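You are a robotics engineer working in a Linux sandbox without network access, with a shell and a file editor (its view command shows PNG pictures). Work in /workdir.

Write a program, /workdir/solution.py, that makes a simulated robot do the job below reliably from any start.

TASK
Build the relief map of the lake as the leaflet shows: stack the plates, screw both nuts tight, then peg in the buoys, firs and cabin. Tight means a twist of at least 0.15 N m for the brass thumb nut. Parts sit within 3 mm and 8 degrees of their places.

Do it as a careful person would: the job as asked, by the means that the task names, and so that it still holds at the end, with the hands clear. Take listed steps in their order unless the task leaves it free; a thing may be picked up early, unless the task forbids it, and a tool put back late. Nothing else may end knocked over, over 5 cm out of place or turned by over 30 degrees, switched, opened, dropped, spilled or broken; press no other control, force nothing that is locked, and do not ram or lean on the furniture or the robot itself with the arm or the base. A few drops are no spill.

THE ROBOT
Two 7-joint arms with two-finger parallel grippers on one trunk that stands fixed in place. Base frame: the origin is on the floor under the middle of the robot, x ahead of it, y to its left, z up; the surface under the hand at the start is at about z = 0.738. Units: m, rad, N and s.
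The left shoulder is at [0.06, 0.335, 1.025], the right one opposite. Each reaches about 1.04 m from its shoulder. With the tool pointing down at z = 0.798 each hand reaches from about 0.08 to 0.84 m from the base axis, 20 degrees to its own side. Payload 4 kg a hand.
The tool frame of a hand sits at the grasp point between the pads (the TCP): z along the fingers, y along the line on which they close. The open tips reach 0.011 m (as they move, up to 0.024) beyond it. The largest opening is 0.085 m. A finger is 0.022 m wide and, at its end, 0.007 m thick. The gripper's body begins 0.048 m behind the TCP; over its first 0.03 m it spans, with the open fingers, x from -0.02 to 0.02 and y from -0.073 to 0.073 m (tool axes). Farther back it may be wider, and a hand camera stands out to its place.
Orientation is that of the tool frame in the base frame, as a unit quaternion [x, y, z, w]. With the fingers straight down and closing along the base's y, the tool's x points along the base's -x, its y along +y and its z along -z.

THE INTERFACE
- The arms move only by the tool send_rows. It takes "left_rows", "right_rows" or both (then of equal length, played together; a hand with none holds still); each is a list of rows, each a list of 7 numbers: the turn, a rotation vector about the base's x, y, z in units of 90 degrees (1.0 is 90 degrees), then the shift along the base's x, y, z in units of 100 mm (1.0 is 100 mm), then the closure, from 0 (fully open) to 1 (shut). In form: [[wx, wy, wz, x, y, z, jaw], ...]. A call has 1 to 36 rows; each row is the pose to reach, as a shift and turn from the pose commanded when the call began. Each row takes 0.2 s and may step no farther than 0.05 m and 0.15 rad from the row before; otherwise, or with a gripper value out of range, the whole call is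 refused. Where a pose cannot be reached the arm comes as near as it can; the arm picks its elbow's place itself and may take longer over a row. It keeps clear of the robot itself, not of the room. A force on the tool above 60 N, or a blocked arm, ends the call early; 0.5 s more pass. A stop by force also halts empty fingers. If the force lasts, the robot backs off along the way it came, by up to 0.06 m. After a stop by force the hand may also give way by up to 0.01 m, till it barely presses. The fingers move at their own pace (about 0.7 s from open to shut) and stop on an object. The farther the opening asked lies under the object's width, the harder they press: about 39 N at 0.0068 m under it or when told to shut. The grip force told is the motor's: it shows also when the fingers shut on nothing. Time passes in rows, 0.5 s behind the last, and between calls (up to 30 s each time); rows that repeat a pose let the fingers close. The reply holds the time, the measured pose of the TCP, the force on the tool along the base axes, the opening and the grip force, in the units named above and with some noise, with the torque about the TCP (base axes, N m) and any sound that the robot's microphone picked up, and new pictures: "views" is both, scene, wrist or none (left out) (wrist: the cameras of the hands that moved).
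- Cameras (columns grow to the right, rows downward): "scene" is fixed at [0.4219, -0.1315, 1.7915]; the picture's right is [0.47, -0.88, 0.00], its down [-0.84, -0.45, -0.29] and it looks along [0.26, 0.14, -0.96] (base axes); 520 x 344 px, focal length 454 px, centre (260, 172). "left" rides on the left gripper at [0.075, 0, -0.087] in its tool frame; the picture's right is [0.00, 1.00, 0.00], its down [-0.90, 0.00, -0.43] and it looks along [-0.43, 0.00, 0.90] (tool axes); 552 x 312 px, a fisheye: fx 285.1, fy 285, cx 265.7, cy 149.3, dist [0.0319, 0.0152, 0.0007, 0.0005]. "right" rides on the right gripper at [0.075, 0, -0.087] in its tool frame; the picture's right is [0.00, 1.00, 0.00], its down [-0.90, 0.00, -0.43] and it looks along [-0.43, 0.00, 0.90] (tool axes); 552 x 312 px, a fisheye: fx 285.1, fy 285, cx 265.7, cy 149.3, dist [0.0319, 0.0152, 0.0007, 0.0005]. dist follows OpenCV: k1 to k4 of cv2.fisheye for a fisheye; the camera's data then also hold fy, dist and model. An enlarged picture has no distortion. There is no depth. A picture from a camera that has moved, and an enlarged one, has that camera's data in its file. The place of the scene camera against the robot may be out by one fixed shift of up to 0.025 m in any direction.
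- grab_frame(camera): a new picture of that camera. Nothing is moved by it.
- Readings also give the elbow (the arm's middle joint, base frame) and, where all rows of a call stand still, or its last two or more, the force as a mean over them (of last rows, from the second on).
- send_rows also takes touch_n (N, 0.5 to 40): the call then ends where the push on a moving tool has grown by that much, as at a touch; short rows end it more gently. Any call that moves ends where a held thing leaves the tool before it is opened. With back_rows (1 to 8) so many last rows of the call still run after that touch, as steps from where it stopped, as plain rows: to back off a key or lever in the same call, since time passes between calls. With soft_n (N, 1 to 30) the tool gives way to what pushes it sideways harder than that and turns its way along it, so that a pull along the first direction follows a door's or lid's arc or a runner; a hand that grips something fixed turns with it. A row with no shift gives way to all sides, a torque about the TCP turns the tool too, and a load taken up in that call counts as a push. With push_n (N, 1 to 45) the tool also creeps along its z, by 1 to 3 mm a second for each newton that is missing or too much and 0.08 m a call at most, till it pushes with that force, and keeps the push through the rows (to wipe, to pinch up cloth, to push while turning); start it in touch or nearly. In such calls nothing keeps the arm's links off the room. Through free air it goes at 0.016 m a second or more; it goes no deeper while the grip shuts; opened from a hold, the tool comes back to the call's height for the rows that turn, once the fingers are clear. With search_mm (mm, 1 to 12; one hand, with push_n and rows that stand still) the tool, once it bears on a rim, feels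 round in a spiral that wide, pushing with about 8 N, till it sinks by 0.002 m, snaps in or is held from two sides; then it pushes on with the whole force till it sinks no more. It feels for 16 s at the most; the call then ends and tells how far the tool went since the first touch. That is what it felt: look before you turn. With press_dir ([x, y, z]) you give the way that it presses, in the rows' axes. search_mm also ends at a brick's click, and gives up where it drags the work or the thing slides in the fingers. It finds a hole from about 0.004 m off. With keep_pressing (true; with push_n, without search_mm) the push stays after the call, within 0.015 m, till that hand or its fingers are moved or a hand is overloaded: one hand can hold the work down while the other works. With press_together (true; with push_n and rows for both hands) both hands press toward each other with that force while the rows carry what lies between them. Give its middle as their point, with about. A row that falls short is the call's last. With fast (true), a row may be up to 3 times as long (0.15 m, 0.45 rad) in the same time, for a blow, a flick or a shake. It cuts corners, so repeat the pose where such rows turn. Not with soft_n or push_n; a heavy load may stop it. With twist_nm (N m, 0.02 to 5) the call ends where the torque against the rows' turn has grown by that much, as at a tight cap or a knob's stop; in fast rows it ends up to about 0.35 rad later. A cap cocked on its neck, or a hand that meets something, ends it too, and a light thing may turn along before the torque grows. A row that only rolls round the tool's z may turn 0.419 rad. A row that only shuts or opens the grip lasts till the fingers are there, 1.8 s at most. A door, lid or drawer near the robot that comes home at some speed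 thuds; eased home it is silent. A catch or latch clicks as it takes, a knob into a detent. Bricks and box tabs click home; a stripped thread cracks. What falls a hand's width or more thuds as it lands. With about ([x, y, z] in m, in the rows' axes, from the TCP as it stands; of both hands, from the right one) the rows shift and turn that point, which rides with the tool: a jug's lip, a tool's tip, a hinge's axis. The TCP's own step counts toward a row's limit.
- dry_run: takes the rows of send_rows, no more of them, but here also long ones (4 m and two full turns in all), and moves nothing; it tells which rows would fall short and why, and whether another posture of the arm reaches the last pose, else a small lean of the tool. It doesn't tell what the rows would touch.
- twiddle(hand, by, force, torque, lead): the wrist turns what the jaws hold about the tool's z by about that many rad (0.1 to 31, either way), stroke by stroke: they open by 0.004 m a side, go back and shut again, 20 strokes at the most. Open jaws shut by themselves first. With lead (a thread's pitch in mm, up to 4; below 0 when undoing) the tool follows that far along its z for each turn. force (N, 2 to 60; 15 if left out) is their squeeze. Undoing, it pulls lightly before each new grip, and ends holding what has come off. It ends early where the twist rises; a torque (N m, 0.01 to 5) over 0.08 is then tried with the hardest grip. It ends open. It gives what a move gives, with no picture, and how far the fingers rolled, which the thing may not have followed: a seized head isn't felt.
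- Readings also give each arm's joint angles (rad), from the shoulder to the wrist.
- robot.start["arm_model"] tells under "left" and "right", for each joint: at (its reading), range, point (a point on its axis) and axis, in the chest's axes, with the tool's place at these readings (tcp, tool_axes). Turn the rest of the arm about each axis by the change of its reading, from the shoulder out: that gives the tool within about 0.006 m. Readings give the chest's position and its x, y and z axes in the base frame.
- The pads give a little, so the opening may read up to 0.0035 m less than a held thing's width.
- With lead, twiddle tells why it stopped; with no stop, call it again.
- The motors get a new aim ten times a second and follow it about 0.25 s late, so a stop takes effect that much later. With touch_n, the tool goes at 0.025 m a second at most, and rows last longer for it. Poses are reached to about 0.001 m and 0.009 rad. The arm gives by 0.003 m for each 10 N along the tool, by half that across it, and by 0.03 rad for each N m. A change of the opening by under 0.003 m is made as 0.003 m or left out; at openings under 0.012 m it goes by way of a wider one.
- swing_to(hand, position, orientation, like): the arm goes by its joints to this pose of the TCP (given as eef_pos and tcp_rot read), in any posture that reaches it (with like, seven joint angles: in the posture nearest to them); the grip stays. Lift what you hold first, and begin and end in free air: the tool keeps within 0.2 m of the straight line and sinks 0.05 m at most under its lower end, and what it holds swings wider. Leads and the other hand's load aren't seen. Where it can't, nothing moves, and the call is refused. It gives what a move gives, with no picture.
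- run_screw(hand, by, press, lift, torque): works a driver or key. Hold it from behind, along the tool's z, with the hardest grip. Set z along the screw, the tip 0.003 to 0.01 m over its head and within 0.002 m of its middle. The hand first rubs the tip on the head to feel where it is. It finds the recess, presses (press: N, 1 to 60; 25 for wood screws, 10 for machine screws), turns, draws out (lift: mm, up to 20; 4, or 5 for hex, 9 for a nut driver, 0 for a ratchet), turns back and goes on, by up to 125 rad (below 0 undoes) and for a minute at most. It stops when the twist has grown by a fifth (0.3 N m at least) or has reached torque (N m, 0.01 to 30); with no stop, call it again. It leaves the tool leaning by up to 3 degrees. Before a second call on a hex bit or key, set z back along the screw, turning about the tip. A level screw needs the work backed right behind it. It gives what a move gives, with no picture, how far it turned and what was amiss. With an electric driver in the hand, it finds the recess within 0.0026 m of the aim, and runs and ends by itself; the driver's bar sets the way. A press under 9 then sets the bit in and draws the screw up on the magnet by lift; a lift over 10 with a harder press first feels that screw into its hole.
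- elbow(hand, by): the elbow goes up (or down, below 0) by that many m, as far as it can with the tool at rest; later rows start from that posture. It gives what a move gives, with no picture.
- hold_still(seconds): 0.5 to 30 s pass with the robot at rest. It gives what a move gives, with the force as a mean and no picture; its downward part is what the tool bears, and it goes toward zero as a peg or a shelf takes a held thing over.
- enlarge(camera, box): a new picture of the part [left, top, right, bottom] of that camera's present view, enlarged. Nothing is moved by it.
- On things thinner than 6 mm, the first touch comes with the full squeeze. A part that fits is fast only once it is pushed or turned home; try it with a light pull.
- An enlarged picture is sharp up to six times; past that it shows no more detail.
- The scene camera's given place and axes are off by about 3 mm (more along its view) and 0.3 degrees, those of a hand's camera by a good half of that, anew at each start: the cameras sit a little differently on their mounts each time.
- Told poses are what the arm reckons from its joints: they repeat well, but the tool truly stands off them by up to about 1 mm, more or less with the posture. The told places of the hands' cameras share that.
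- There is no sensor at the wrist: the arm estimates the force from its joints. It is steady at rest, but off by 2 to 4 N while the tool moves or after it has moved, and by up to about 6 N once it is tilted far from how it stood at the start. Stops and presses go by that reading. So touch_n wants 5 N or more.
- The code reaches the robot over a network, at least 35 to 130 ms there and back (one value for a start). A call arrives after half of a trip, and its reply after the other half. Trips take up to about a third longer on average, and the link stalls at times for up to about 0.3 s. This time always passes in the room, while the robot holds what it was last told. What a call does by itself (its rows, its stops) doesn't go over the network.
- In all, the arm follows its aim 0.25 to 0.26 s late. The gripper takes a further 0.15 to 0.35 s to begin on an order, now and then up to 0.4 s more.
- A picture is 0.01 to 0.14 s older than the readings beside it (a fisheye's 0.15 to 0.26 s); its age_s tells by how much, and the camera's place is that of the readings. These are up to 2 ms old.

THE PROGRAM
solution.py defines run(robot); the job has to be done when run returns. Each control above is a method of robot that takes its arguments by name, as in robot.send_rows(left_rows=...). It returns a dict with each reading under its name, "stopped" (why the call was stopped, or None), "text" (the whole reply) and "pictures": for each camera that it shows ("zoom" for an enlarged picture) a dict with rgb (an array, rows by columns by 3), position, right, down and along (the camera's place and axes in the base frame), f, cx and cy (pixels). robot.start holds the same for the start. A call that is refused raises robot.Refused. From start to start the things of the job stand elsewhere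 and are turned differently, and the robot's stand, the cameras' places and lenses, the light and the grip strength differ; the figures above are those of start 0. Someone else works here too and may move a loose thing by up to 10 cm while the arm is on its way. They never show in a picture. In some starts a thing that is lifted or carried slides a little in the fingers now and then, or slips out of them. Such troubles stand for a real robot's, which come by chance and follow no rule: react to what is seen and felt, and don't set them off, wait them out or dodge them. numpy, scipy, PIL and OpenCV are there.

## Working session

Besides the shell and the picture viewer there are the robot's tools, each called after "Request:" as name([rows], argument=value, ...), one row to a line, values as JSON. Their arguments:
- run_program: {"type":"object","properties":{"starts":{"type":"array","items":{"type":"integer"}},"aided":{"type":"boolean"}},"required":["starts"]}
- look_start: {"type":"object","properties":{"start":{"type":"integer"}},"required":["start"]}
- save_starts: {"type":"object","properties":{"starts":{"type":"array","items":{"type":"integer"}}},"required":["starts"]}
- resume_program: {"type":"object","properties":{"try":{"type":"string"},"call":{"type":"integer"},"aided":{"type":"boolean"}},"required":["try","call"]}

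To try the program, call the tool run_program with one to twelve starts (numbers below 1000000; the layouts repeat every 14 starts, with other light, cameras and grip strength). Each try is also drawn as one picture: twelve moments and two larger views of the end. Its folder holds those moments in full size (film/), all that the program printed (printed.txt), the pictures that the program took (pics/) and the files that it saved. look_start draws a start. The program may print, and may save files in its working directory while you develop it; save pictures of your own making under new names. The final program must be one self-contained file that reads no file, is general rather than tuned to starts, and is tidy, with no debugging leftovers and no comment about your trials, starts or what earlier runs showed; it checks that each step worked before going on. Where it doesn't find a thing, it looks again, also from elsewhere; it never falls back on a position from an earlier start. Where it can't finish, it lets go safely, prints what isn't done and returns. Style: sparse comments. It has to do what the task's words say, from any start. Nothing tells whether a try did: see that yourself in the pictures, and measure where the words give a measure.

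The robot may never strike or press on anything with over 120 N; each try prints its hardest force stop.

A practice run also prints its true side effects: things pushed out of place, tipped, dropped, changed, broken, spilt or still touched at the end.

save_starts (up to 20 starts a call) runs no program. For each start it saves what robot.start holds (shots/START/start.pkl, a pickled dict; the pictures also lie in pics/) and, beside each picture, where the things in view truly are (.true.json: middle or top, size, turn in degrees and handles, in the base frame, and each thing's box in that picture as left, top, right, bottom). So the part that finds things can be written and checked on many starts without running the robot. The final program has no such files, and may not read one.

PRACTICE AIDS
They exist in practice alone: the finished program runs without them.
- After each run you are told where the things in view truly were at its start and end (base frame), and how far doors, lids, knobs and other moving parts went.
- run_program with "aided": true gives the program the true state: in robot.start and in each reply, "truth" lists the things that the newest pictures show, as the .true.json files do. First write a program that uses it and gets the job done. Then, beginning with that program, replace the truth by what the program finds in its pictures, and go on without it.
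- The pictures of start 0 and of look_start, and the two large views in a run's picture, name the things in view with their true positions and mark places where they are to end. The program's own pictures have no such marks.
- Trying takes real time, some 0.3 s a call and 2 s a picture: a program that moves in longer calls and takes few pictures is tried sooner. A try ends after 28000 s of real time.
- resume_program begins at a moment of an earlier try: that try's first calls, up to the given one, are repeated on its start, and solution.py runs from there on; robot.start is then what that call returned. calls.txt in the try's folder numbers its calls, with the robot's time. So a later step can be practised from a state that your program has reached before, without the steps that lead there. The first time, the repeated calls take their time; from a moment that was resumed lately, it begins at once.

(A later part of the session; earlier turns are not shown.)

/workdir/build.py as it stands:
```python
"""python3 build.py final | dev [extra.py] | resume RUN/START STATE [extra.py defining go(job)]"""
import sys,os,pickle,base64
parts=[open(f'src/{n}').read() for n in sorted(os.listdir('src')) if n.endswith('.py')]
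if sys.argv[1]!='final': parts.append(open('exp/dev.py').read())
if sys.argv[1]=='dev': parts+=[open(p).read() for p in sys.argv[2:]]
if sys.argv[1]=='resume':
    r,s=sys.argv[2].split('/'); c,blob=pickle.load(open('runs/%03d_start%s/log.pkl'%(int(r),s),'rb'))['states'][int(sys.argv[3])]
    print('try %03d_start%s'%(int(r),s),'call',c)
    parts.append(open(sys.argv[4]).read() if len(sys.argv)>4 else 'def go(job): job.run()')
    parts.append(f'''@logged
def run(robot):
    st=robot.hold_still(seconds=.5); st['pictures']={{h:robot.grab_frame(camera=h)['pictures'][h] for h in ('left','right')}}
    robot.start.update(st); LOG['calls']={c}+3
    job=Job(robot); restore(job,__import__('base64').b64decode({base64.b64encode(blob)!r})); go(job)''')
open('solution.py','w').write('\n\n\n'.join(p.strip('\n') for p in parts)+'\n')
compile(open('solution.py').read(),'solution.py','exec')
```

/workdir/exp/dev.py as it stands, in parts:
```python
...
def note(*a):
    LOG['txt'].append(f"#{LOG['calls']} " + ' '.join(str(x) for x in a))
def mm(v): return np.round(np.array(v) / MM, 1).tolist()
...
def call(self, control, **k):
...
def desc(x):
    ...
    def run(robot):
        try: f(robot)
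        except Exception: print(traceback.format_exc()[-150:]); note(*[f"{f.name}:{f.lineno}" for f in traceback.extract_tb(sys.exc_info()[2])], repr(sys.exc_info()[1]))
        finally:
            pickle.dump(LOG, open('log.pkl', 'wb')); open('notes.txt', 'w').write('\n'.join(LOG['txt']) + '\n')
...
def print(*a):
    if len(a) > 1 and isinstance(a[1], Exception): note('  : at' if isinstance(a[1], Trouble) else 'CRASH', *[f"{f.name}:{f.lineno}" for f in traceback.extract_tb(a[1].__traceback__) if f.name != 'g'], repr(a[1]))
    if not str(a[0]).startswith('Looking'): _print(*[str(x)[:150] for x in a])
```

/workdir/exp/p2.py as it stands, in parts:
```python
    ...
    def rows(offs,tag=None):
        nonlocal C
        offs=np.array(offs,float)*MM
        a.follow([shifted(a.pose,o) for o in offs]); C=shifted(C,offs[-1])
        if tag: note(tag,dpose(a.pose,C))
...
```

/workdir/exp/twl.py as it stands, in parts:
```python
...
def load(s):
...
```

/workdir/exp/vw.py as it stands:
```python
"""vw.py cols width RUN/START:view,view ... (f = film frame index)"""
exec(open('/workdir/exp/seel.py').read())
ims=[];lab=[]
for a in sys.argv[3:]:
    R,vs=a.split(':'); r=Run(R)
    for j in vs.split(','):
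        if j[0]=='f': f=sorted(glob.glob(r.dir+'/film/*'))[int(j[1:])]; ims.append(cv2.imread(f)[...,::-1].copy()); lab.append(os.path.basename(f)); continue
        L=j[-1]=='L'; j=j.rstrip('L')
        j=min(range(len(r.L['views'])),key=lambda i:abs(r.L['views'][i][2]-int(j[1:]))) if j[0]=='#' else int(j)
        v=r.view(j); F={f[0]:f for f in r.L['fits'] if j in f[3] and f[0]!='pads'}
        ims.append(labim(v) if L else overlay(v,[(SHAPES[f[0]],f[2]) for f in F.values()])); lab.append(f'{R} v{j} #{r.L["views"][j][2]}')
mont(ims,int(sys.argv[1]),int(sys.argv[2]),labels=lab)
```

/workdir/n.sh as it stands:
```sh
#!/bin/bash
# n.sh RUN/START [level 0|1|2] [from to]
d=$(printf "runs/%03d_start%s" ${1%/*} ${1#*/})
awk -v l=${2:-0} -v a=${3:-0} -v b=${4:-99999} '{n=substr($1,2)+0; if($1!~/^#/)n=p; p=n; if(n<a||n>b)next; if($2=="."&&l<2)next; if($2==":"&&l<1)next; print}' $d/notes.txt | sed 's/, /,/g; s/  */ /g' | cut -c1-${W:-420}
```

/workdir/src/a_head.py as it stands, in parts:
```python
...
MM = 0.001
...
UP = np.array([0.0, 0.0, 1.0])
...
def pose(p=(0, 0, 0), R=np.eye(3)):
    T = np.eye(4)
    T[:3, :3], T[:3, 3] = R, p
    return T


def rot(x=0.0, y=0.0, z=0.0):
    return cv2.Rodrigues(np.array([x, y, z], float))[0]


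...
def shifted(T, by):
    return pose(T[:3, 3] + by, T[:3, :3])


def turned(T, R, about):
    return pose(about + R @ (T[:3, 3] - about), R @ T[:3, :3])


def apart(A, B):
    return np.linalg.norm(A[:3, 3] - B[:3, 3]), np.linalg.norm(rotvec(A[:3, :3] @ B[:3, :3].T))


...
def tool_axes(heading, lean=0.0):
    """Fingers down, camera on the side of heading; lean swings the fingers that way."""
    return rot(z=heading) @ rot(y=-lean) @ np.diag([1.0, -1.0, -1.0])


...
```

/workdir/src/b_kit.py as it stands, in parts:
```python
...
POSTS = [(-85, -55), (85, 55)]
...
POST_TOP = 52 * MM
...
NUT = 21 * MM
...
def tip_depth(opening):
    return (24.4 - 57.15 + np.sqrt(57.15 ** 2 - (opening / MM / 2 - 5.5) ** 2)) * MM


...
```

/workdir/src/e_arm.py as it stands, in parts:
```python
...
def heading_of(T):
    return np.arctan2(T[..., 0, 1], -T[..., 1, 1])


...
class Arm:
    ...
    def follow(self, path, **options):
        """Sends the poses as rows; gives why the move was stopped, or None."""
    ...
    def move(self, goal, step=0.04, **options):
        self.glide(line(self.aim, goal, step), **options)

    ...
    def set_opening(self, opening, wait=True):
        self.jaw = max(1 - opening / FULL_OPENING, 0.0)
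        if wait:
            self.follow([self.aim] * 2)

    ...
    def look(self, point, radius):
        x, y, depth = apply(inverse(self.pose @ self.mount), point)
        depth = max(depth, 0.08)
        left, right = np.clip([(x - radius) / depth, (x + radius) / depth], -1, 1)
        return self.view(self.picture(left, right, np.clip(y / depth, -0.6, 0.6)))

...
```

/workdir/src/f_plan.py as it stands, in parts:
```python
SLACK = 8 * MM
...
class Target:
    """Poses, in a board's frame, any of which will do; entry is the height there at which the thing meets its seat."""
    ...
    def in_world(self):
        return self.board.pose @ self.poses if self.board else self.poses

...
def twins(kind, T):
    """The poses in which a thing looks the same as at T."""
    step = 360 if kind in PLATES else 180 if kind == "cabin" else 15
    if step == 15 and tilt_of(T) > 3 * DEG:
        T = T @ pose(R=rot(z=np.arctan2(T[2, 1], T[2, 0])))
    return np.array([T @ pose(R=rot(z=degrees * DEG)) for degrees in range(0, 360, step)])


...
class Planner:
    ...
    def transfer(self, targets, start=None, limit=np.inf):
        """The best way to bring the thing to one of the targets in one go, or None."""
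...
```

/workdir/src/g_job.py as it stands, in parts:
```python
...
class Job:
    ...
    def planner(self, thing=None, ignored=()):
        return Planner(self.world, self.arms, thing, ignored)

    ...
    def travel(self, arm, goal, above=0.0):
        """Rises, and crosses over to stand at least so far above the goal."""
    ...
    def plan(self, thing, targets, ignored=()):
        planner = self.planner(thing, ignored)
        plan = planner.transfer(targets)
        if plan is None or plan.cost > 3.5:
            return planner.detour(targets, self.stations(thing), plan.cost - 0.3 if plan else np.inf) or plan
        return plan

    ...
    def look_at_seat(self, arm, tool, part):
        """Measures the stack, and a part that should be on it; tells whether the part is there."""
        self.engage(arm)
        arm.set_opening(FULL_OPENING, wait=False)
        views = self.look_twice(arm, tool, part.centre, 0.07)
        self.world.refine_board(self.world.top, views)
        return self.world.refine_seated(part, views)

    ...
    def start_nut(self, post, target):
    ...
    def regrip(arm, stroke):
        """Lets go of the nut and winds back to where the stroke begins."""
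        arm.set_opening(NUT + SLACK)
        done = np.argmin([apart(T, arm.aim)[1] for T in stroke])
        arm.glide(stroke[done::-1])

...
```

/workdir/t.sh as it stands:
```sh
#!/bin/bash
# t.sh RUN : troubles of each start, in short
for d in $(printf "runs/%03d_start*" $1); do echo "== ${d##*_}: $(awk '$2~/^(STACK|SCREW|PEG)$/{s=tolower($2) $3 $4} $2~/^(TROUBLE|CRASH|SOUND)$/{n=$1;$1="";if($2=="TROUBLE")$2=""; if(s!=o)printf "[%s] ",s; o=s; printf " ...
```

```bash
cd /workdir && cat > tmp/a.py <<'EOF'
import re,numpy as np
np.set_printoptions(precision=3,suppress=True,linewidth=160)
for s,lo,hi in ((30,700,7300),(29,2000,3200),(35,420,1100),(41,330,640),(36,500,1300)):
    G={0:[],1:[]};run=[];S=[]
    for l in open(f'/workdir/runs/019_start{s}/notes.txt'):
        m=re.search(r'^#(\d+) +\. (.) rows(\d+) (.*) t .* T \[(.*)\] w (\S+) (\S+) (.*)',l)
        if not m or not lo<int(m[1])<hi: continue
        tz=float(m[5].split(',')[2])
        if m[3]=='1':
            run.append(tz)
            if len(run)==6: G[float(m[6])<24].append(run); run=[]
        elif 'twist' in m[4]: S.append((tz,int(re.search(r'row (\d+)',m[8])[1]) if m[8] else 99)); w=m[6],m[7]
    print(s,w)
    for k in G:
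        A=np.array(G[k]); print(k,len(A),A.mean(0),'sd',A.std(0).mean().round(3),'within',A.std(1,ddof=1).mean().round(3),'ac',np.array([np.corrcoef(A[:,0],A[:,j])[0,1] for j in range(1,6)]))
    S=np.array(S); print('stroke end',S[:,0].mean().round(3),np.percentile(S[:,1],[10,25,50,75,90]))
EOF
python3 tmp/a.py; ./n.sh 19/35 2 545 975 | grep -v -e TEXT -e "rows1 " -e "rows2 " | sed 's/stopped in //; s/(left hand).*//; s/{.twist_nm[^}]*}/TW/' | cut -c1-130 | awk 'NR<16 || /fit/ || NR>88' | head -60
```

```text
30 ('20.9', '33.0')
0 289 [0.095 0.093 0.091 0.093 0.094 0.095] sd 0.136 within 0.048 ac [0.923 0.864 0.82  0.803 0.768]
1 289 [0.2   0.179 0.174 0.171 0.17  0.185] sd 0.147 within 0.05 ac [0.935 0.904 0.856 0.854 0.806]
stroke end 0.024 [ 4.    6.    7.5   9.75 21.  ]
29 ('20.8', '24.0')
0 52 [0.14  0.093 0.098 0.099 0.1   0.108] sd 0.092 within 0.072 ac [0.202 0.02  0.077 0.228 0.04 ]
1 52 [0.125 0.172 0.173 0.148 0.142 0.136] sd 0.096 within 0.074 ac [0.081 0.296 0.332 0.297 0.156]
stroke end 0.132 [ 4.    7.    9.   19.25 99.  ]
35 ('20.9', '35.4')
0 24 [0.094 0.105 0.096 0.089 0.084 0.081] sd 0.12 within 0.072 ac [0.779 0.607 0.508 0.311 0.528]
1 25 [0.26  0.233 0.219 0.212 0.198 0.232] sd 0.114 within 0.078 ac [0.834 0.734 0.502 0.429 0.169]
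stroke end -0.134 [ 4. 19. 99. 99. 99.]
41 ('20.9', '37.8')
0 10 [-0.14  -0.134 -0.148 -0.104 -0.086 -0.118] sd 0.147 within 0.063 ac [0.724 0.9   0.743 0.825 0.815]
1 10 [ 0.022 -0.01   0.003  0.036  0.03   0.054] sd 0.2 within 0.075 ac [0.895 0.906 0.846 0.786 0.772]
stroke end -0.045 [13. 99. 99. 99. 99.]
36 ('20.9', '23.2')
0 29 [0.162 0.18  0.182 0.207 0.215 0.179] sd 0.103 within 0.078 ac [0.408 0.046 0.369 0.243 0.507]
1 29 [0.225 0.234 0.267 0.272 0.278 0.269] sd 0.102 within 0.072 ac [0.357 0.374 0.551 0.567 0.199]
stroke end 0.24 [ 6.   9.  13.5 99.  99. ]
#545 . l rows9 t 989.2 [695.8,155.7,852.7] F [-0.8,0.0,-1.5] T [0.07,-0.17,-0.2] w 29.3 0.1 
#546 . l rows18 t 993.4 [689.1,128.8,872.4] F [-0.2,0.0,0.0] T [-0.01,-0.1,-0.08] w 85.3 0.1 
#548 . l rows8 t 995.7 [701.8,187.8,872.4] F [-0.7,-0.3,-0.4] T [0.04,-0.14,0.02] w 85.3 0.0 
#549 : fit 92 fit_board green [115,116] q1.00 d[0.2,0.3,-0.0] r[0.0,-0.0,-0.2]
#549 : fit 93 refine_seated nut [115,116] q1.00 d[-0.6,-0.1,-1.6] r[-0.0,-0.0,-0.5]
#549 : state 11
#549 SCREW (85,55)
#549 plan nut@[620,-314,750] () = [right c1.7 g0.4 w21 h-0 l40 -> base [805,-10] h18 l40] 0s
#550 . l rows19 t 1001.0 [299.8,419.6,1030.2] F [-0.5,-0.3,-0.7] T [0.17,-0.14,-0.15] w 85.3 0.1 
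#551 . r rows18 t 1006.4 [608.7,-344.1,827.3] F [1.0,-1.7,1.3] T [0.16,0.35,0.17] w 85.3 0.0 
#551 . JOINTS [0.4,0.7,0.7,2.2,-2.4,0.6,2.2] [0.5,0.1,0.7,0.0,-2.4,1.0,2.3]
#553 . r rows8 t 1008.7 [609.2,-283.5,827.3] F [1.2,-0.3,1.2] T [0.1,0.28,0.13] w 85.3 0.0 
#553 . JOINTS [0.6,0.7,0.7,2.2,-2.5,0.5,2.2] [0.5,0.1,0.7,0.0,-2.2,0.9,2.1]
#554 : fit 94 refine_part nut [117,118] q1.00 d[0.0,-0.2,-1.2] r[0.0,0.0,-0.5]
#554 refine_part nut@[619,-315,748] (,) = 0s
#558 : fit 95 fit_near_hand nut [119] q0.78 d[-0.2,0.1,-0.0] r[0.0,-0.0,-0.0]
#565 : fit 96 fit_near_hand nut [122] q0.79 d[0.4,0.2,0.0] r[-0.0,-0.0,-0.0]
#565 : fit 97 fit_board green [120,121] q0.92 d[-1.0,0.4,0.4] r[0.0,-0.0,0.2]
#565 : fit 98 fit_board posts [120,121] q0.00 d[0.0,0.0,0.0] r[0.0,0.0,0.0]
#568 : fit 99 fit_near_hand nut [123] q0.81 d[-0.0,-0.0,-0.0] r[-0.0,-0.0,-0.0]
#570 : fit 100 fit_near_hand nut [124] q0.82 d[0.3,0.1,0.0] r[0.0,-0.0,0.0]
#577 : fit 101 fit_board green [125,126] q1.00 d[-0.3,-1.1,-0.1] r[-0.0,-0.0,-0.6]
#577 : fit 102 refine_seated nut [125,126] q1.00 d[0.1,-0.1,0.6] r[-0.0,-0.0,0.3]
#582 : fit 103 fit_board green [127,128] q1.00 d[1.2,0.4,-0.1] r[-0.0,-0.0,-0.2]
#582 : fit 104 refine_seated nut [127,128] q1.00 d[-0.1,0.1,-0.2] r[0.0,0.0,0.0]
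#646 . JOINTS [0.0,1.4,-1.1,0.5,0.5,1.0,1.0] [-0.2,0.1,-1.1,-0.0,1.2,-0.0,-0.4]
#647 . JOINTS [0.0,1.4,-1.1,0.5,0.5,1.0,1.0] [-0.2,0.1,-1.1,-0.0,1.2,-0.0,-0.4]
#648 . l rows22 t 1189.2 [804.9,-11.6,824.0] F [0.3,-2.3,-1.0] T [0.46,0.03,0.16] w 29.3 0.2 
#650 . l rows19 TW t 1194.9 [810.4,2.7,823.4] F [-2.4,-2.7,1.9] T [0.25,-0.36,-0.17] w 20.9 35.8 
#650 . JOINTS [0.0,1.4,-1.1,0.5,0.5,1.0,1.0] [-0.2,0.1,-1.1,-0.0,1.2,-0.0,-0.4]
#651 . JOINTS [0.0,1.4,-1.1,0.5,0.5,1.0,1.0] [-0.2,0.1,-1.1,-0.0,1.2,-0.0,-0.3]
#652 . l rows22 t 1201.3 [804.7,-11.2,823.0] F [0.8,-1.7,0.4] T [0.27,0.22,0.25] w 28.8 0.0 
#654 . l rows19 TW t 1207.2 [811.6,3.0,823.0] F [2.1,-2.9,0.5] T [0.2,-0.16,-0.21] w 20.9 35.5 
#654 . JOINTS [-0.0,1.4,-1.1,0.6,0.5,1.0,1.0] [-0.2,0.1,-1.1,-0.0,1.2,-0.0,-0.4]
#655 . JOINTS [-0.0,1.4,-1.1,0.6,0.5,1.0,1.0] [-0.2,0.1,-1.1,-0.0,1.2,-0.0,-0.4]
#656 . l rows22 t 1213.6 [804.9,-11.2,823.7] F [0.9,-1.1,-0.2] T [0.2,0.19,0.01] w 28.8 0.0 
#658 . l rows19 TW t 1219.5 [810.5,3.0,823.8] F [-1.5,-2.9,1.1] T [0.11,-0.24,-0.21] w 20.9 35.3 
#658 . JOINTS [0.0,1.4,-1.0,0.5,0.5,1.0,1.0] [-0.2,0.1,-1.0,-0.0,1.2,-0.0,-0.3]
#659 . JOINTS [0.0,1.4,-1.0,0.5,0.5,1.0,1.0] [-0.2,0.1,-1.0,-0.0,1.2,-0.0,-0.3]
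#660 . l rows22 t 1225.9 [804.9,-11.6,823.0] F [0.5,-1.8,-0.3] T [0.13,0.12,0.1] w 29.5 0.1 
#662 . l rows19 TW t 1232.3 [811.1,3.1,823.0] F [0.0,-0.7,0.1] T [0.2,-0.19,-0.07] w 20.9 36.0 
#662 . JOINTS [0.0,1.4,-1.1,0.5,0.5,1.0,1.0] [-0.2,0.1,-1.1,-0.0,1.2,-0.0,-0.4]
#663 . JOINTS [-0.0,1.4,-1.1,0.6,0.5,1.0,1.0] [-0.2,0.1,-1.1,-0.0,1.2,-0.0,-0.4]
#664 . l rows22 t 1239.4 [804.2,-11.0,823.3] F [0.7,-1.2,0.0] T [0.27,0.17,0.25] w 29.3 0.1 
#666 . l rows19 TW t 1245.2 [811.3,3.5,823.1] F [0.6,-1.9,0.9] T [0.28,-0.15,-0.15] w 20.9 35.9 
#666 . JOINTS [-0.0,1.4,-1.1,0.6,0.5,1.0,1.0] [-0.2,0.1,-1.1,-0.0,1.2,-0.0,-0.4]
#667 . JOINTS [-0.0,1.4,-1.1,0.6,0.5,1.0,1.0] [-0.2,0.1,-1.1,-0.0,1.2,-0.0,-0.4]
#668 . l rows22 t 1251.5 [805.0,-11.3,823.5] F [0.5,-0.8,-0.4] T [0.19,0.15,0.12] w 29.5 0.0 
#670 . l rows19 TW t 1257.2 [810.2,2.9,823.3] F [-0.8,-4.7,0.0] T [0.25,-0.34,-0.11] w 20.9 35.7 
#670 . JOINTS [-0.0,1.4,-1.1,0.6,0.5,1.0,1.0] [-0.2,0.1,-1.1,-0.0,1.2,-0.0,-0.4]
#671 . JOINTS [-0.0,1.4,-1.1,0.6,0.5,1.0,1.0] [-0.2,0.1,-1.1,-0.0,1.2,-0.0,-0.4]
#672 . l rows22 t 1263.6 [804.3,-11.3,823.4] F [-0.3,-1.1,-0.7] T [0.29,0.04,0.18] w 28.8 0.2 
#674 . l rows19 TW t 1269.3 [810.5,2.6,823.1] F [-1.4,-3.4,-0.2] T [0.03,-0.23,-0.26] w 20.9 35.7 
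#674 . JOINTS [0.0,1.4,-1.1,0.5,0.5,1.0,1.0] [-0.2,0.1,-1.1,-0.0,1.2,-0.0,-0.4]
#675 . JOINTS [-0.0,1.4,-1.1,0.6,0.5,1.0,1.0] [-0.2,0.1,-1.1,-0.0,1.2,-0.0,-0.4]
#676 . l rows22 t 1275.7 [804.7,-11.2,823.8] F [0.8,-2.1,-0.2] T [0.3,0.27,0.26] w 28.8 0.1 
#678 . l rows19 TW t 1281.7 [810.9,2.7,823.4] F [0.3,-2.3,1.4] T [0.19,-0.08,-0.2] w 20.9 36.1 row 19 
#678 . JOINTS [-0.0,1.4,-1.0,0.6,0.5,1.0,1.0] [-0.2,0.1,-1.0,-0.0,1.2,-0.0,-0.4]
#679 . JOINTS [-0.0,1.4,-1.0,0.6,0.5,1.0,1.0] [-0.2,0.1,-1.0,-0.0,1.2,-0.0,-0.4]
#680 . l rows21 t 1287.8 [804.7,-11.3,823.2] F [-0.5,-1.5,-1.4] T [0.24,-0.05,0.15] w 29.5 0.1 
```

```bash
cd /workdir && ./n.sh 19/35 2 820 1000 | grep -v -e TEXT -e "rows1 " -e JOINTS -e fit_board -e ": at" | sed 's/stopped in //; s/(left hand).*//; s/{.twist_nm[^}]*}/TW/; s/ t [0-9.]*//' | cut -c1-150 | awk '/TW/ || !/\. [lr]/ || ($1>="#944" && $1<="#952")' | head -50; grep -h " world" runs/019_start35/notes.txt | grep -o "base@[^]]*]" | tr '\n' ' '; python3 exp/vw.py 3 400 19/35:#582,#980,#1100
```

```text
#824 . l rows19 TW [804.8,-7.3,823.0] F [-0.5,0.0,0.2] T [0.34,-0.01,-0.03] w 20.9 34.8 row 7 
#864 . l rows19 TW [805.0,-8.4,823.8] F [1.9,-0.8,2.3] T [0.37,0.33,0.09] w 20.9 35.9 row 7 
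#886 . l rows19 TW [804.9,-6.7,823.4] F [2.0,-0.5,1.1] T [0.33,0.22,0.15] w 20.9 36.4 row 7 
#926 . l rows19 TW [805.6,-9.8,823.7] F [1.6,0.0,0.0] T [0.15,0.11,-0.23] w 20.9 35.4 row 5 
#945 . l rows2 [804.0,-8.6,823.1] F [1.6,-1.6,-1.0] T [0.27,0.08,0.1] w 29.5 0.1 
#946 . l rows8 [804.2,-11.6,823.1] F [0.4,-1.4,-0.1] T [0.34,0.18,0.07] w 29.5 0.0 
#947 . l rows2 [804.2,-11.4,823.3] F [0.3,-0.2,-0.4] T [0.21,0.05,-0.02] w 20.9 36.0 
#948 . l rows19 TW [809.1,-0.0,824.1] F [-2.6,-3.4,0.2] T [0.08,-0.23,-0.1] w 20.9 35.9 
#949 . l rows2 [811.1,3.8,823.8] F [0.2,-0.6,1.8] T [0.21,-0.12,-0.16] w 28.8 0.1 
#950 . l rows22 [806.2,-6.8,825.5] F [-0.5,3.2,0.5] T [0.27,0.19,0.17] w 29.5 2.0 
#950 TROUBLE the left hand did not arrive: out of reach
#950 RECOVER
#951 . l rows2 [806.4,-6.8,825.1] F [1.0,-1.1,0.0] T [0.17,0.16,0.12] w 34.0 0.1 
#952 . l rows8 [804.9,-11.7,852.1] F [0.3,-1.2,-0.3] T [0.15,0.12,0.02] w 34.0 0.0 
#952 TROUBLE the left hand did not arrive: out of reach
#952 RECOVER
#954 : state 12
#974 : fit 106 search_board green [130,132] q0.89 d[-1.8,-0.7,3.1] r[0.3,0.3,-1.3]
#974 : fit 107 search_board green [130,132] q0.46 d[-1.8,-0.6,3.1] r[0.5,0.3,-1.2]
#974 : fit 109 search_board rack [130,134,135] q0.41 d[0.6,-0.8,0.6] r[-0.0,-0.0,-0.6]
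#974 : fit 110 search_board rack [130,134,135] q0.55 d[0.7,-0.8,0.7] r[-0.0,0.0,-0.6]
#974 survey = () 7s
#974 : state 13
#974 world 0.749 purple@[794,100,766] blue@[794,99,774] teal@[794,99,782] green@[794,99,790] base@[794,99,754] rack@[593,70,751] leaflet@[901,118,754]
#974 SCREW (85,55)
#978 : fit 113 refine_seated nut [141,142] q1.00 d[0.1,-0.1,-4.5] r[0.0,0.0,-0.0]
#982 . l rows20 TW [803.8,5.4,823.7] F [-0.7,0.6,1.0] T [-0.06,-0.29,-0.16] w 20.9 35.4 row 20 
base@[757, 77, 752] base@[756, 76, 753] base@[794, 99, 754] base@[795, 99, 752] base@[795, 100, 754] base@[795, 100, 753] base@[795, 99, 752] base@[795, 99, 751] base@[795, 99, 752] base@[795, 99, 752] 
```

View /workdir/tmp/m.png

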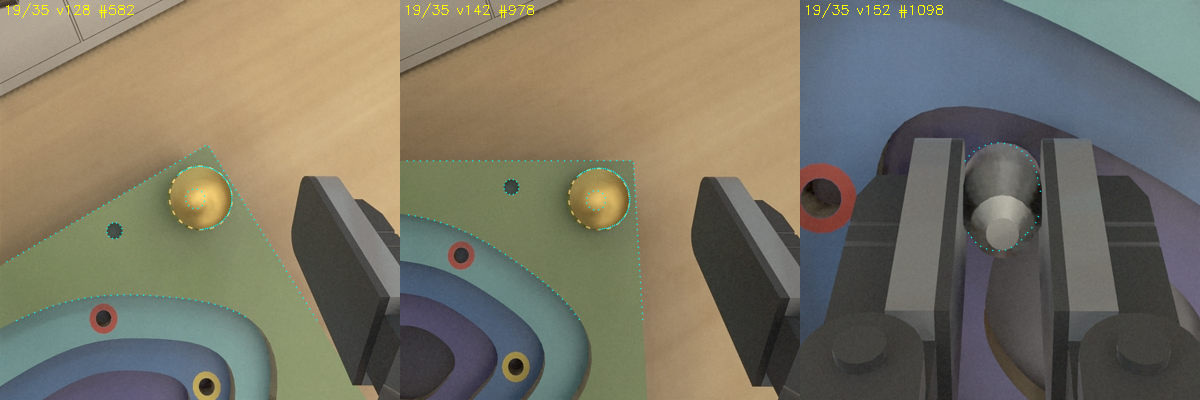

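```bash
cd /workdir && grep -n "state" runs/019_start36/notes.txt | awk '{print $1,$4}' | tr '\n' ' '; cat > exp/r4.py <<'EOF'
def go(job):
    self = job; post = POSTS[0]
    target = Target(self.world.boards["base"], twins("nut", pose(np.r_[post, 44] * MM)), entry=POST_TOP, turning=True)
    self.start_nut(post, target)
    nut = self.world.fitted[post]; planner = self.planner(nut); plan = planner.transfer([target]); note('PLAN', desc(plan), mm(plan.grip.hold[:3, 3]))
    arm, seat = plan.arm, target.in_world()[plan.choice]
    self.look_at_seat(arm, seat @ inverse(plan.grip.hold), nut)
    axis = np.r_[nut.pose[:2, 3], target.in_world()[0, 2, 3]]
    tool = pose(axis + (tip_depth(NUT) + 3 * MM) * UP, tool_axes(heading_of(seat @ inverse(plan.grip.hold))))
    stroke = planner.stroke(arm, tool, axis); note('STROKE', apart(stroke[0], stroke[-1]))
    arm.set_opening(NUT + SLACK, wait=False); self.travel(arm, stroke[0], 0.04); arm.move(stroke[0], 0.005, touch_n=12)
    def truth(tag):
        arm.look(axis + .01 * UP, .02)
        t = arm.readings.get('truth'); t = t['things'] if isinstance(t, dict) and 'things' in t else t
        try: t = min((x for x in t if 'nut' in x['name']), key=lambda x: np.linalg.norm(np.array(x['centre']) - axis)); t = t['yaw'], t['centre'][2]
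        except Exception: t = str(t)[:600]
        note('TRUTH', tag, t)
    def tw(**k):
        r = arm.call('twiddle', hand=arm.side, **k); arm.aim = arm.pose; arm.set_opening(NUT + SLACK, wait=False); arm.move(tool); truth(f'twiddle {k} {r["stopped"]}')
    truth('start')
    for i in range(int(44 / apart(stroke[0], stroke[-1])[1]) + 1):
        arm.set_opening(0); arm.follow(stroke); self.regrip(arm, stroke); truth(i)
    for thr in (.08, .12, .16, .2, .25):
        for opening in (0, NUT + SLACK):
            res = []
            self.regrip(arm, stroke)
            arm.follow([turned(arm.aim, rot(z=-.1), axis)])
            for k in range(8):
                if not opening: arm.set_opening(NUT + SLACK); arm.set_opening(0)
                t0 = arm.twist
                s = arm.follow([turned(arm.aim, rot(z=-.03 * j), axis) for j in (1, 2, 3)], twist_nm=thr)
                res.append(f"{'S' if s else '-'}{100*(arm.twist - t0):.0f}")
            note('STAIR', thr, 'open' if opening else 'shut', *res)
    arm.set_opening(NUT + SLACK); arm.move(tool); truth('after stairs')
    for tq in (.1, .15, .2, .3, .5): tw(by=3, torque=tq, force=60)
    for k in range(2):
        arm.set_opening(0); arm.follow([turned(tool, rot(z=-.4 * j), axis) for j in (1, 2, 2)], fast=True); arm.set_opening(NUT + SLACK); arm.move(tool); truth('fast')
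    arm.move(shifted(arm.aim, .04 * UP))
EOF
python3 build.py resume 19/36 11 exp/r4.py
```

```text
4:#2 0 35:#26 1 62:#47 2 87:#68 3 116:#95 4 143:#117 5 174:#145 6 275:#224 7 293:#244 8 346:#290 9 378:#318 10 751:#673 11 1320:#1190 12 1350:#1215 13 1388:#1247 14 1419:#1273 15 1449:#1298 16 1480:#1324 17 1531:#1367 18 1561:#1393 19 1591:#1419 20 1621:#1445 21 1651:#1471 22 1655:#1473 23 1680:#1513 24 1718:#1544 25 1722:#1546 26 1749:#1586 27 1781:#1611 28 1785:#1613 29 1820:#1653 30 1851:#1678 31 1856:#1680 32 1892:#1720 33 1904:#1722 34 1948:#1762 35 1980:#1787 36 1985:#1789 37 2023:#1829 38 2062:#1860 39 2067:#1862 40 2113:#1902 41 2125:#1904 42 2168:#1944 43 2200:#1969 44 2205:#1971 45 2242:#2011 46 2274:#2036 47 2279:#2038 48 2323:#2078 49 2362:#2109 50 2367:#2111 51 2405:#2151 52 2418:#2157 53 2455:#2197 54 2487:#2222 55 2492:#2224 56 2530:#2264 57 2542:#2266 58 2585:#2306 59 2617:#2331 60 2622:#2333 61 2659:#2373 62 2740:#2432 63 2758:#2452 64 try 019_start36 call 673
```

```bash
cd /workdir && python3 build.py resume 19/36 10 exp/r4.py
```

```text
try 019_start36 call 318
```

Request:
resume_program(try="019_start36", call=318, aided=true)

```text
start 36: the program ran to its end; ended at 1348 s after 340 calls; force stops 0; side effects: none; picture: runs/020_start36/film.png
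truly, at the start (base frame, m): purple contour plate middle [0.761, 0.3, 0.751], turned -95.0 degrees; blue contour plate middle [0.558, -0.206, 0.751], turned 81.0 degrees; teal contour plate middle [0.499, 0.336, 0.751], turned -151.0 degrees; green contour plate middle [0.743, -0.207, 0.751], turned -88.0 degrees; red buoy peg middle [0.812, 0.284, 0.772], turned -107.0 degrees; red buoy peg middle [0.69, 0.175, 0.764], turned 9.0 degrees; yellow buoy peg middle [0.822, 0.227, 0.772], turned -146.0 degrees; yellow buoy peg middle [0.584, 0.189, 0.764], turned 55.0 degrees; white buoy peg middle [0.756, -0.207, 0.764], turned 125.0 degrees; white buoy peg middle [0.469, 0.195, 0.764], turned -18.0 degrees; little fir middle [0.594, -0.077, 0.766], turned -17.0 degrees; little fir middle [0.598, -0.19, 0.774], turned 120.0 degrees; little fir middle [0.666, 0.284, 0.766], turned -104.0 degrees; little cabin middle [0.398, -0.04, 0.76], turned 92.0 degrees; brass thumb nut middle [0.612, -0.344, 0.754], turned -110.0 degrees; brass thumb nut middle [0.686, -0.404, 0.754], turned -119.0 degrees
truly, at the end (base frame, m): purple contour plate middle [0.722, 0.033, 0.765], turned -92.0 degrees; blue contour plate middle [0.722, 0.033, 0.773], turned -92.0 degrees; teal contour plate middle [0.722, 0.033, 0.781], turned -92.0 degrees; green contour plate middle [0.722, 0.033, 0.789], turned -92.0 degrees; red buoy peg middle [0.536, 0.042, 0.771], turned -139.0 degrees; yellow buoy peg middle [0.576, -0.002, 0.771], turned -165.0 degrees; yellow buoy peg middle [0.584, 0.189, 0.764], turned 55.0 degrees; white buoy peg middle [0.469, 0.195, 0.764], turned -18.0 degrees; little fir middle [0.594, -0.077, 0.766], turned -17.0 degrees; little fir middle [0.54, 0.127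, 0.773], turned 146.0 degrees; little fir middle [0.666, 0.284, 0.766], turned -104.0 degrees; little cabin middle [0.398, -0.04, 0.76], turned 92.0 degrees; brass thumb nut middle [0.612, -0.344, 0.754], turned -110.0 degrees; brass thumb nut middle [0.669, 0.12, 0.799], turned 50.0 degrees; walnut base board middle [0.721, 0.034, 0.773], turned -92.0 degrees; peg board middle [0.557, 0.041, 0.754], turned -92.0 degrees
```

```bash
cd /workdir; ./n.sh 20/36 0 | cut -c1-260 | grep -v -e press -e refine; grep -A1 twiddle runs/020_start36/notes.txt | grep TEXT | cut -c1-420 | head -5
```

```text
#321 plan nut@[687,-403,747] () = [right c0.9 g0.4 w21 h-31 l25 -> base [665,118] h43 l25] 0s
#325 TAKE nut@[686,-404,745] [right c0.9 g0.3 w21 h1 l20 -> base [667,119] h43 l20]
#348 PLAN [left c0.3 g0.2 w21 h-21 l5 -> base [668,120] h-16 l5] [-0.7,0.0,26.2]
#353 STROKE (np.float64(0.0),np.float64(2.7925268031909276))
#356 TRUTH start (-138.0,0.805)
#361 TRUTH 0 (62.0,0.804)
#366 TRUTH 1 (-99.0,0.804)
#371 TRUTH 2 (103.0,0.804)
#376 TRUTH 3 (-57.0,0.803)
#381 TRUTH 4 (143.0,0.803)
#386 TRUTH 5 (-17.0,0.802)
#391 TRUTH 6 (-177.0,0.802)
#396 TRUTH 7 (24.0,0.801)
#401 TRUTH 8 (-137.0,0.801)
#406 TRUTH 9 (63.0,0.8)
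#411 TRUTH 10 (-96.0,0.8)
#416 TRUTH 11 (105.0,0.8)
#421 TRUTH 12 (54.0,0.799)
#426 TRUTH 13 (53.0,0.799)
#431 TRUTH 14 (53.0,0.799)
#436 TRUTH 15 (52.0,0.799)
#463 STAIR 0.08 shut S-5 S-15 S-9 S-10 S-2 S-15 S-5 S-13
#474 STAIR 0.08 open -7 -0 --7 --1 -1 --14 -9 -2
#501 STAIR 0.12 shut S1 S10 S-7 S-5 S-5 S-12 S-17 S-16
#512 STAIR 0.12 open S10 -2 -3 --16 S15 --1 --4 -1
#539 STAIR 0.16 shut S-8 -13 --6 -17 S-5 -14 -17 S-18
#550 STAIR 0.16 open S19 --4 --10 --8 -4 --9 -10 --10
#577 STAIR 0.2 shut S-10 -20 -17 -10 -12 --5 S9 S-5
#588 STAIR 0.2 open --5 -11 -0 --3 --7 --4 --2 -6
#615 STAIR 0.25 shut -8 -19 -9 -8 -5 -14 S-5 -30
#626 STAIR 0.25 open --5 -6 --3 -1 -0 -14 --15 --1
#629 TRUTH after stairs (52.0,0.799)
#632 TRUTH twiddle {'by': 3,'torque': 0.1,'force': 60} the twist at the wrist rose to the torque asked for (52.0,0.799)
#635 TRUTH twiddle {'by': 3,'torque': 0.15,'force': 60} the twist at the wrist rose to the torque asked for (52.0,0.799)
#639 TRUTH twiddle {'by': 3,'torque': 0.2,'force': 60} None (51.0,0.799)
#643 TRUTH twiddle {'by': 3,'torque': 0.3,'force': 60} None (51.0,0.799)
#647 TRUTH twiddle {'by': 3,'torque': 0.5,'force': 60} None (50.0,0.799)
#652 TRUTH fast (50.0,0.799)
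#657 TRUTH fast (50.0,0.799)
#630   . TEXT  {'fingers rolled': 0.0, 'strokes': 2}
#633   . TEXT  {'fingers rolled': 0.017, 'strokes': 2}
#636   . TEXT  {'fingers rolled': 3.002, 'strokes': 2}
#640   . TEXT  {'fingers rolled': 3.002, 'strokes': 2}
#644   . TEXT  {'fingers rolled': 3.002, 'strokes': 2}
```

```bash
cd /workdir; ./n.sh 20/36 2 626 648 | grep -v -e TEXT -e TRUTH | cut -c1-110; grep -h -B1 -A2 "twiddle {" runs/01[2-6]_start0/notes.txt | grep -v "^--" | sed 's/, /,/g; s/  */ /g' | cut -c1-170 | head -20
```

```text
#626 . l rows3 {'twist_nm': 0.25} t 1244.6 [669.3,121.1,820.5] F [-0.6,1.4,-0.5] T [-0.46,0.06,0.13] w 28.8 0.
#626 STAIR 0.25 open --5 -6 --3 -1 -0 -14 --15 --1
#627 . l rows2 t 1245.6 [669.2,120.9,820.4] F [-0.6,1.4,-0.4] T [-0.46,0.07,0.13] w 28.8 0.1 
#628 . l rows11 t 1248.4 [669.5,121.2,820.4] F [0.8,0.0,-0.7] T [-0.09,0.21,0.07] w 28.8 0.0 
#630 . l twiddle {'by': 3,'torque': 0.1,'force': 60} t 1260.8 [669.4,121.3,820.4] F [0.9,0.2,0.5] T [-0.16,0.2
#631 . l rows7 t 1262.8 [669.4,121.3,820.4] F [1.2,0.4,-1.3] T [-0.22,0.32,0.08] w 28.4 0.1 
#633 . l twiddle {'by': 3,'torque': 0.15,'force': 60} t 1275.3 [669.3,121.3,820.5] F [1.6,1.5,-0.7] T [-0.44,0
#634 . l rows7 t 1277.4 [669.2,121.6,820.3] F [1.3,-0.7,0.7] T [-0.11,0.25,0.23] w 28.8 0.0 
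#636 . l twiddle {'by': 3,'torque': 0.2,'force': 60} t 1288.8 [669.2,121.6,820.6] F [1.1,-0.5,-0.6] T [-0.16,0
#637 . l rows25 t 1294.4 [669.2,120.3,820.4] F [1.0,1.3,0.9] T [-0.28,0.38,0.0] w 27.6 0.1 
#638 . l rows5 t 1296.0 [669.7,120.8,819.6] F [1.9,-0.1,-0.8] T [-0.06,0.46,0.16] w 27.6 0.0 
#640 . l twiddle {'by': 3,'torque': 0.3,'force': 60} t 1305.9 [670.0,121.3,819.6] F [1.2,0.3,-0.3] T [-0.1,0.4
#641 . l rows25 t 1311.5 [669.0,121.4,821.0] F [1.0,1.2,-1.6] T [-0.44,0.21,0.07] w 28.8 0.1 
#642 . l rows5 t 1313.2 [669.0,121.9,820.5] F [-0.2,1.7,-0.8] T [-0.47,0.07,0.08] w 28.8 0.1 
#644 . l twiddle {'by': 3,'torque': 0.5,'force': 60} t 1323.1 [668.7,120.9,820.6] F [-0.5,0.7,-0.3] T [-0.21,0
#645 . l rows25 t 1328.7 [669.2,120.6,820.2] F [0.4,1.3,0.8] T [-0.38,0.3,0.07] w 28.8 0.2 
#646 . l rows5 t 1330.3 [669.2,121.1,820.2] F [0.0,0.9,-0.6] T [-0.31,0.23,0.01] w 28.8 0.1 
#648 . l rows2 t 1332.1 [669.1,121.4,820.1] F [0.4,1.2,-0.3] T [-0.16,0.25,-0.03] w 20.9 22.4 
#260 : fit 9 fit_near_hand nut [11] q0.53 d[-0.0,0.0,0.1] r[-0.1,-0.2,0.0]
#261 . l twiddle {'by': 31,'lead': 1.0,'torque': 0.25} t 561.6 [685.9,103.9,814.9] F [-1.4,0.5,0.8] T [-0.17,-0.24,-0.09] w 31.3 0.0 
#261 . TEXT {'fingers rolled': 15.708,'strokes': 6}
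#261 time: 561.6
strokes: 6
#263 . l twiddle {'by': 31,'lead': 1.0,'torque': 0.25} t 633.9 [685.4,104.1,813.4] F [-0.7,-0.1,0.1] T [-0.12,-0.26,-0.05] w 31.5 0.0 
#263 . TEXT {'fingers rolled': 15.708,'strokes': 6}
#263 time: 633.9
strokes: 6
#265 . l twiddle {'by': 31,'lead': 1.0,'torque': 0.25} t 680.3 [685.5,104.5,812.6] F [-1.3,0.4,-0.2] T [-0.26,-0.39,-0.18] w 31.5 0.1 the twist at the wrist rose to the t
#265 . TEXT {'fingers rolled': 3.944,'strokes': 5}
#265 time: 680.3
stopped: the twist at the wrist rose to the torque asked for
#267 . l twiddle {'by': 31,'lead': 1.0,'torque': 0.25} t 691.8 [685.6,104.5,812.7] F [-0.5,0.0,0.0] T [-0.17,-0.14,-0.09] w 31.5 0.0 the twist at the wrist rose to the to
#267 . TEXT {'fingers rolled': 0.017,'strokes': 2}
#267 time: 691.8
```

```bash
cd /workdir && f(){ ./n.sh 19/$1 2 $2 $3 | grep -v -e TEXT -e RECOVER | sed 's/ t [0-9.]*//; s/ T \[[^]]*\]//' | cut -c1-150; echo; }; f 35 948 952; f 31 68 77; f 41 826 839; f 36 2420 2424; for s in 29 30 35 36 41; do grep -c JOINTS runs/019_start$s/notes.txt;  grep -c swing_to runs/019_start$s/notes.txt; done | tr '\n' ' '; python3 -c "
import pickle; s=pickle.load(open('shots/0/start.pkl','rb')); m=s['arm_model']['left']; print([j['range'] for j in m['joints']] if 'joints' in m else m)"
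```

```text
#948 . l rows19 {'twist_nm': 0.20600000000000002} [809.1,-0.0,824.1] F [-2.6,-3.4,0.2] w 20.9 35.9 
#948 . JOINTS [0.0,1.4,-1.0,0.5,0.4,1.0,1.0] [-0.2,0.1,-1.0,-0.0,1.1,-0.1,-0.3]
#949 . l rows2 [811.1,3.8,823.8] F [0.2,-0.6,1.8] w 28.8 0.1 
#949 . JOINTS [0.0,1.4,-1.0,0.6,0.4,1.0,1.0] [-0.2,0.1,-1.0,-0.0,1.1,-0.1,-0.3]
#950 . l rows22 [806.2,-6.8,825.5] F [-0.5,3.2,0.5] w 29.5 2.0 
#950 TROUBLE the left hand did not arrive: out of reach
#950 : at run:1787 screw:1745 regrip:1706 glide:974 Trouble('the left hand did not arrive: out of reach')
#951 . l rows2 [806.4,-6.8,825.1] F [1.0,-1.1,0.0] w 34.0 0.1 
#952 . l rows8 [804.9,-11.7,852.1] F [0.3,-1.2,-0.3] w 34.0 0.0 
#952 TROUBLE the left hand did not arrive: out of reach
#952 : at run:1782 recover:1777 rise:1374 move:979 glide:974 Trouble('the left hand did not arrive: out of reach')

#68 . l rows11 [598.1,-36.3,828.8] F [-0.2,-1.5,0.8] w 16.8 0.1 
#68 : state 3
#68 plan purple@[802,320,738] () = [left c2.4 g0.1 w52 h-110 l1 -> base [705,29] h-93 l-0] 0s
#69 . l rows18 [728.6,336.1,825.6] F [0.0,-0.3,0.1] w 85.1 0.1 
#71 . l rows8 [780.6,315.0,811.3] F [-0.5,0.1,-0.4] w 85.1 0.1 
#72 : fit 29 fit_board purple [34,35] q1.00 d[1.2,1.8,-0.1] r[1.0,0.3,0.2]
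#72 TAKE purple@[803,322,738] [left c2.4 g0.1 w52 h-110 l-0 -> base [705,29] h-93 l-0]
#73 . l rows7 [779.4,314.8,819.3] F [0.6,0.3,-0.7] w 59.9 0.1 
#74 . l rows7 [757.8,326.5,818.9] F [-0.4,0.0,-0.1] w 59.9 0.0 
#75 . l rows18 {'touch_n': 12} [759.8,326.6,763.2] F [1.0,-0.8,5.1] w 60.8 1.1 
#75 TROUBLE the left hand did not arrive: out of reach
#75 : at run:1787 stack:1650 fetch:1549 take:1502 move:979 glide:974 Trouble('the left hand did not arrive: out of reach')
#76 . l rows2 [759.8,326.5,762.6] F [0.8,-0.9,0.5] w 66.1 0.1 
#77 . l rows9 [758.3,327.2,813.3] F [0.4,-1.0,-0.6] w 66.1 0.1 
#77 TROUBLE the left hand did not arrive: out of reach
#77 : at run:1782 recover:1777 rise:1374 move:979 glide:974 Trouble('the left hand did not arrive: out of reach')

#826 . l rows24 [300.2,419.5,1030.3] F [0.6,-1.8,-3.5] w 85.2 0.2 
#827 . r rows17 [634.4,-255.8,837.9] F [-1.3,-0.2,0.4] w 85.2 0.0 
#827 . JOINTS [2.8,-1.0,2.2,1.4,0.8,1.1,-0.4] [2.6,-1.7,2.2,0.0,0.8,0.2,-0.5]
#829 . r rows8 [619.2,-197.9,839.1] F [-0.6,-2.3,-1.7] w 85.2 0.1 
#829 . JOINTS [2.9,-0.9,2.2,1.4,0.8,1.1,-0.5] [2.6,-1.7,2.2,0.0,0.8,0.2,-0.5]
#830 : fit 149 refine_part white [171,172] q1.00 d[0.1,0.0,0.4] r[-0.0,0.0,0.2]
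#830 refine_part white@[632,-225,750] (,) = 1s
#830 TAKE white@[632,-225,750] [right c1.7 g1.0 w12 h16 l5 -> teal [695,-22] h16 l5]
#831 . r rows7 [625.9,-226.5,836.3] F [-1.5,1.5,0.2] w 19.9 0.0 
#831 . JOINTS [2.8,-1.0,2.2,1.4,0.8,1.1,-0.4] [2.6,-1.7,2.2,0.0,0.8,0.2,-0.6]
#832 . r rows16 {'touch_n': 12} [626.5,-227.0,788.4] F [-1.0,0.1,0.8] w 19.9 0.0 
#832 . JOINTS [2.8,-1.0,2.3,1.5,0.9,1.0,-0.5] [2.7,-1.9,2.3,0.0,0.9,0.2,-0.6]
#833 : fit 150 fit_near_hand white [173] q0.85 d[-0.0,-0.1,0.0] r[-0.0,-0.0,0.0]
#834 . r rows2 [626.5,-227.0,788.5] F [-0.9,0.1,0.9] w 12.0 37.6 
#834 . JOINTS [2.8,-1.0,2.3,1.5,0.9,1.0,-0.5] [2.7,-1.9,2.3,0.0,0.9,0.2,-0.6]
#835 . r rows10 [625.8,-227.0,850.1] F [-1.1,-0.7,-0.8] w 12.0 38.1 
#835 . JOINTS [2.8,-0.9,2.2,1.4,0.8,1.1,-0.4] [2.6,-1.7,2.2,0.0,0.8,0.2,-0.5]
#836 . r rows11 [683.0,-97.4,866.2] F [-3.5,-0.4,-0.4] w 12.0 37.1 
#836 . JOINTS [3.1,-1.3,1.6,1.0,1.4,1.6,-0.6] [2.7,-2.3,1.6,0.0,1.4,0.4,-0.5]
#836 TROUBLE the right hand did not arrive: out of reach
#837 TROUBLE swing_to was refused: it found no way there; nothing moved
#837 : at run:1787 peg:1683 put:1618 bring:1560 look_twice:1432 travel:1386 swing:987 call:1809 call:919 Trouble('swing_to was refused: it found no wa
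#838 . l rows2 [300.2,419.5,1030.3] F [1.0,-1.2,-2.9] w 85.2 0.0 
#839 . r rows12 [510.0,-20.0,852.2] F [-1.4,0.2,-0.6] w 12.0 38.1 
#839 . JOINTS [3.1,-1.2,1.6,1.6,1.3,1.4,-0.7] [2.5,-1.9,1.6,0.0,1.3,0.6,-0.9]
#839 TROUBLE the right hand did not arrive: out of reach

#2420 : fit 484 fit_near_hand white [759] q0.75 d[0.1,-0.0,-0.0] r[0.0,-0.3,0.0]
#2421 . r rows13 {'touch_n': 10} [687.7,-24.4,824.5] F [-0.3,-1.1,9.9] w 12.0 23.3 
#2421 press 0.0012 10 = 0.0057 0s
#2422 : fit 485 fit_near_hand white [760] q0.00 d[0.0,0.0,0.0] r[0.0,0.0,0.0]
#2422 TROUBLE the white buoy has slipped
#2422 : at run:1787 peg:1683 put:1620 enter:1585 check_hold:1537 Trouble('the white buoy has slipped')
#2423 . l rows2 [299.6,419.6,1030.3] F [-0.4,1.1,-1.5] w 84.8 0.1 
#2423 . JOINTS [1.7,-1.0,0.9,2.0,0.7,1.8,-0.9] [2.1,-0.9,0.9,0.0,0.7,0.5,-1.3]
#2424 . r rows9 [686.6,-24.9,860.9] F [-0.7,-1.3,0.0] w 12.0 22.8 
#2424 TROUBLE the right hand did not arrive: out of reach
#2424 : at run:1782 recover:1773 lay_down:1605 travel:1379 rise:1374 move:979 glide:974 Trouble('the right hand did not arrive: out of reach')

37 2 25 2 291 2 218 2 69 20 {'at': [0.0576, 0.38048, -0.63739, 1.46747, 0.22742, 1.36816, 2.43561], 'range': [[-3.05433, 3.05433], [-2.19911, 2.19911], [-3.05433, 3.05433], [0.03491, 2.53073], [-3.05433, 3.05433], [-2.04204, 2.04204], [-3.05433, 3.05433]], 'point': [[0.06, 0.33, -0.1284], [0.0603, 0.3354, 0.0], [0.1387, 0.3372, 0.1953], [0.2129, 0.3278, 0.3921], [0.3644, 0.1904, 0.3516], [0.4432, 0.1229, 0.3303], [0.443, 0.1227, 0.1628]], 'axis': [[0.0, 0.0, -1.0], [0.0576, 0.9983, 0.0], [0.3707, -0.0214, 0.9285], [0.5979, 0.7705, -0.221], [0.7451, -0.6359, -0.2011], [0.6491, 0.7607, -0.0001], [0.0, -0.0001, -1.0]], 'slides': [False, False, False, False, False, False, False], 'tcp': [0.443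, 0.1227, 0.0208], 'tool_axes': [[-1.0, 0.0004, 0.0], [0.0004, 1.0, -0.0001], [0.0, -0.0001, -1.0]]}
```

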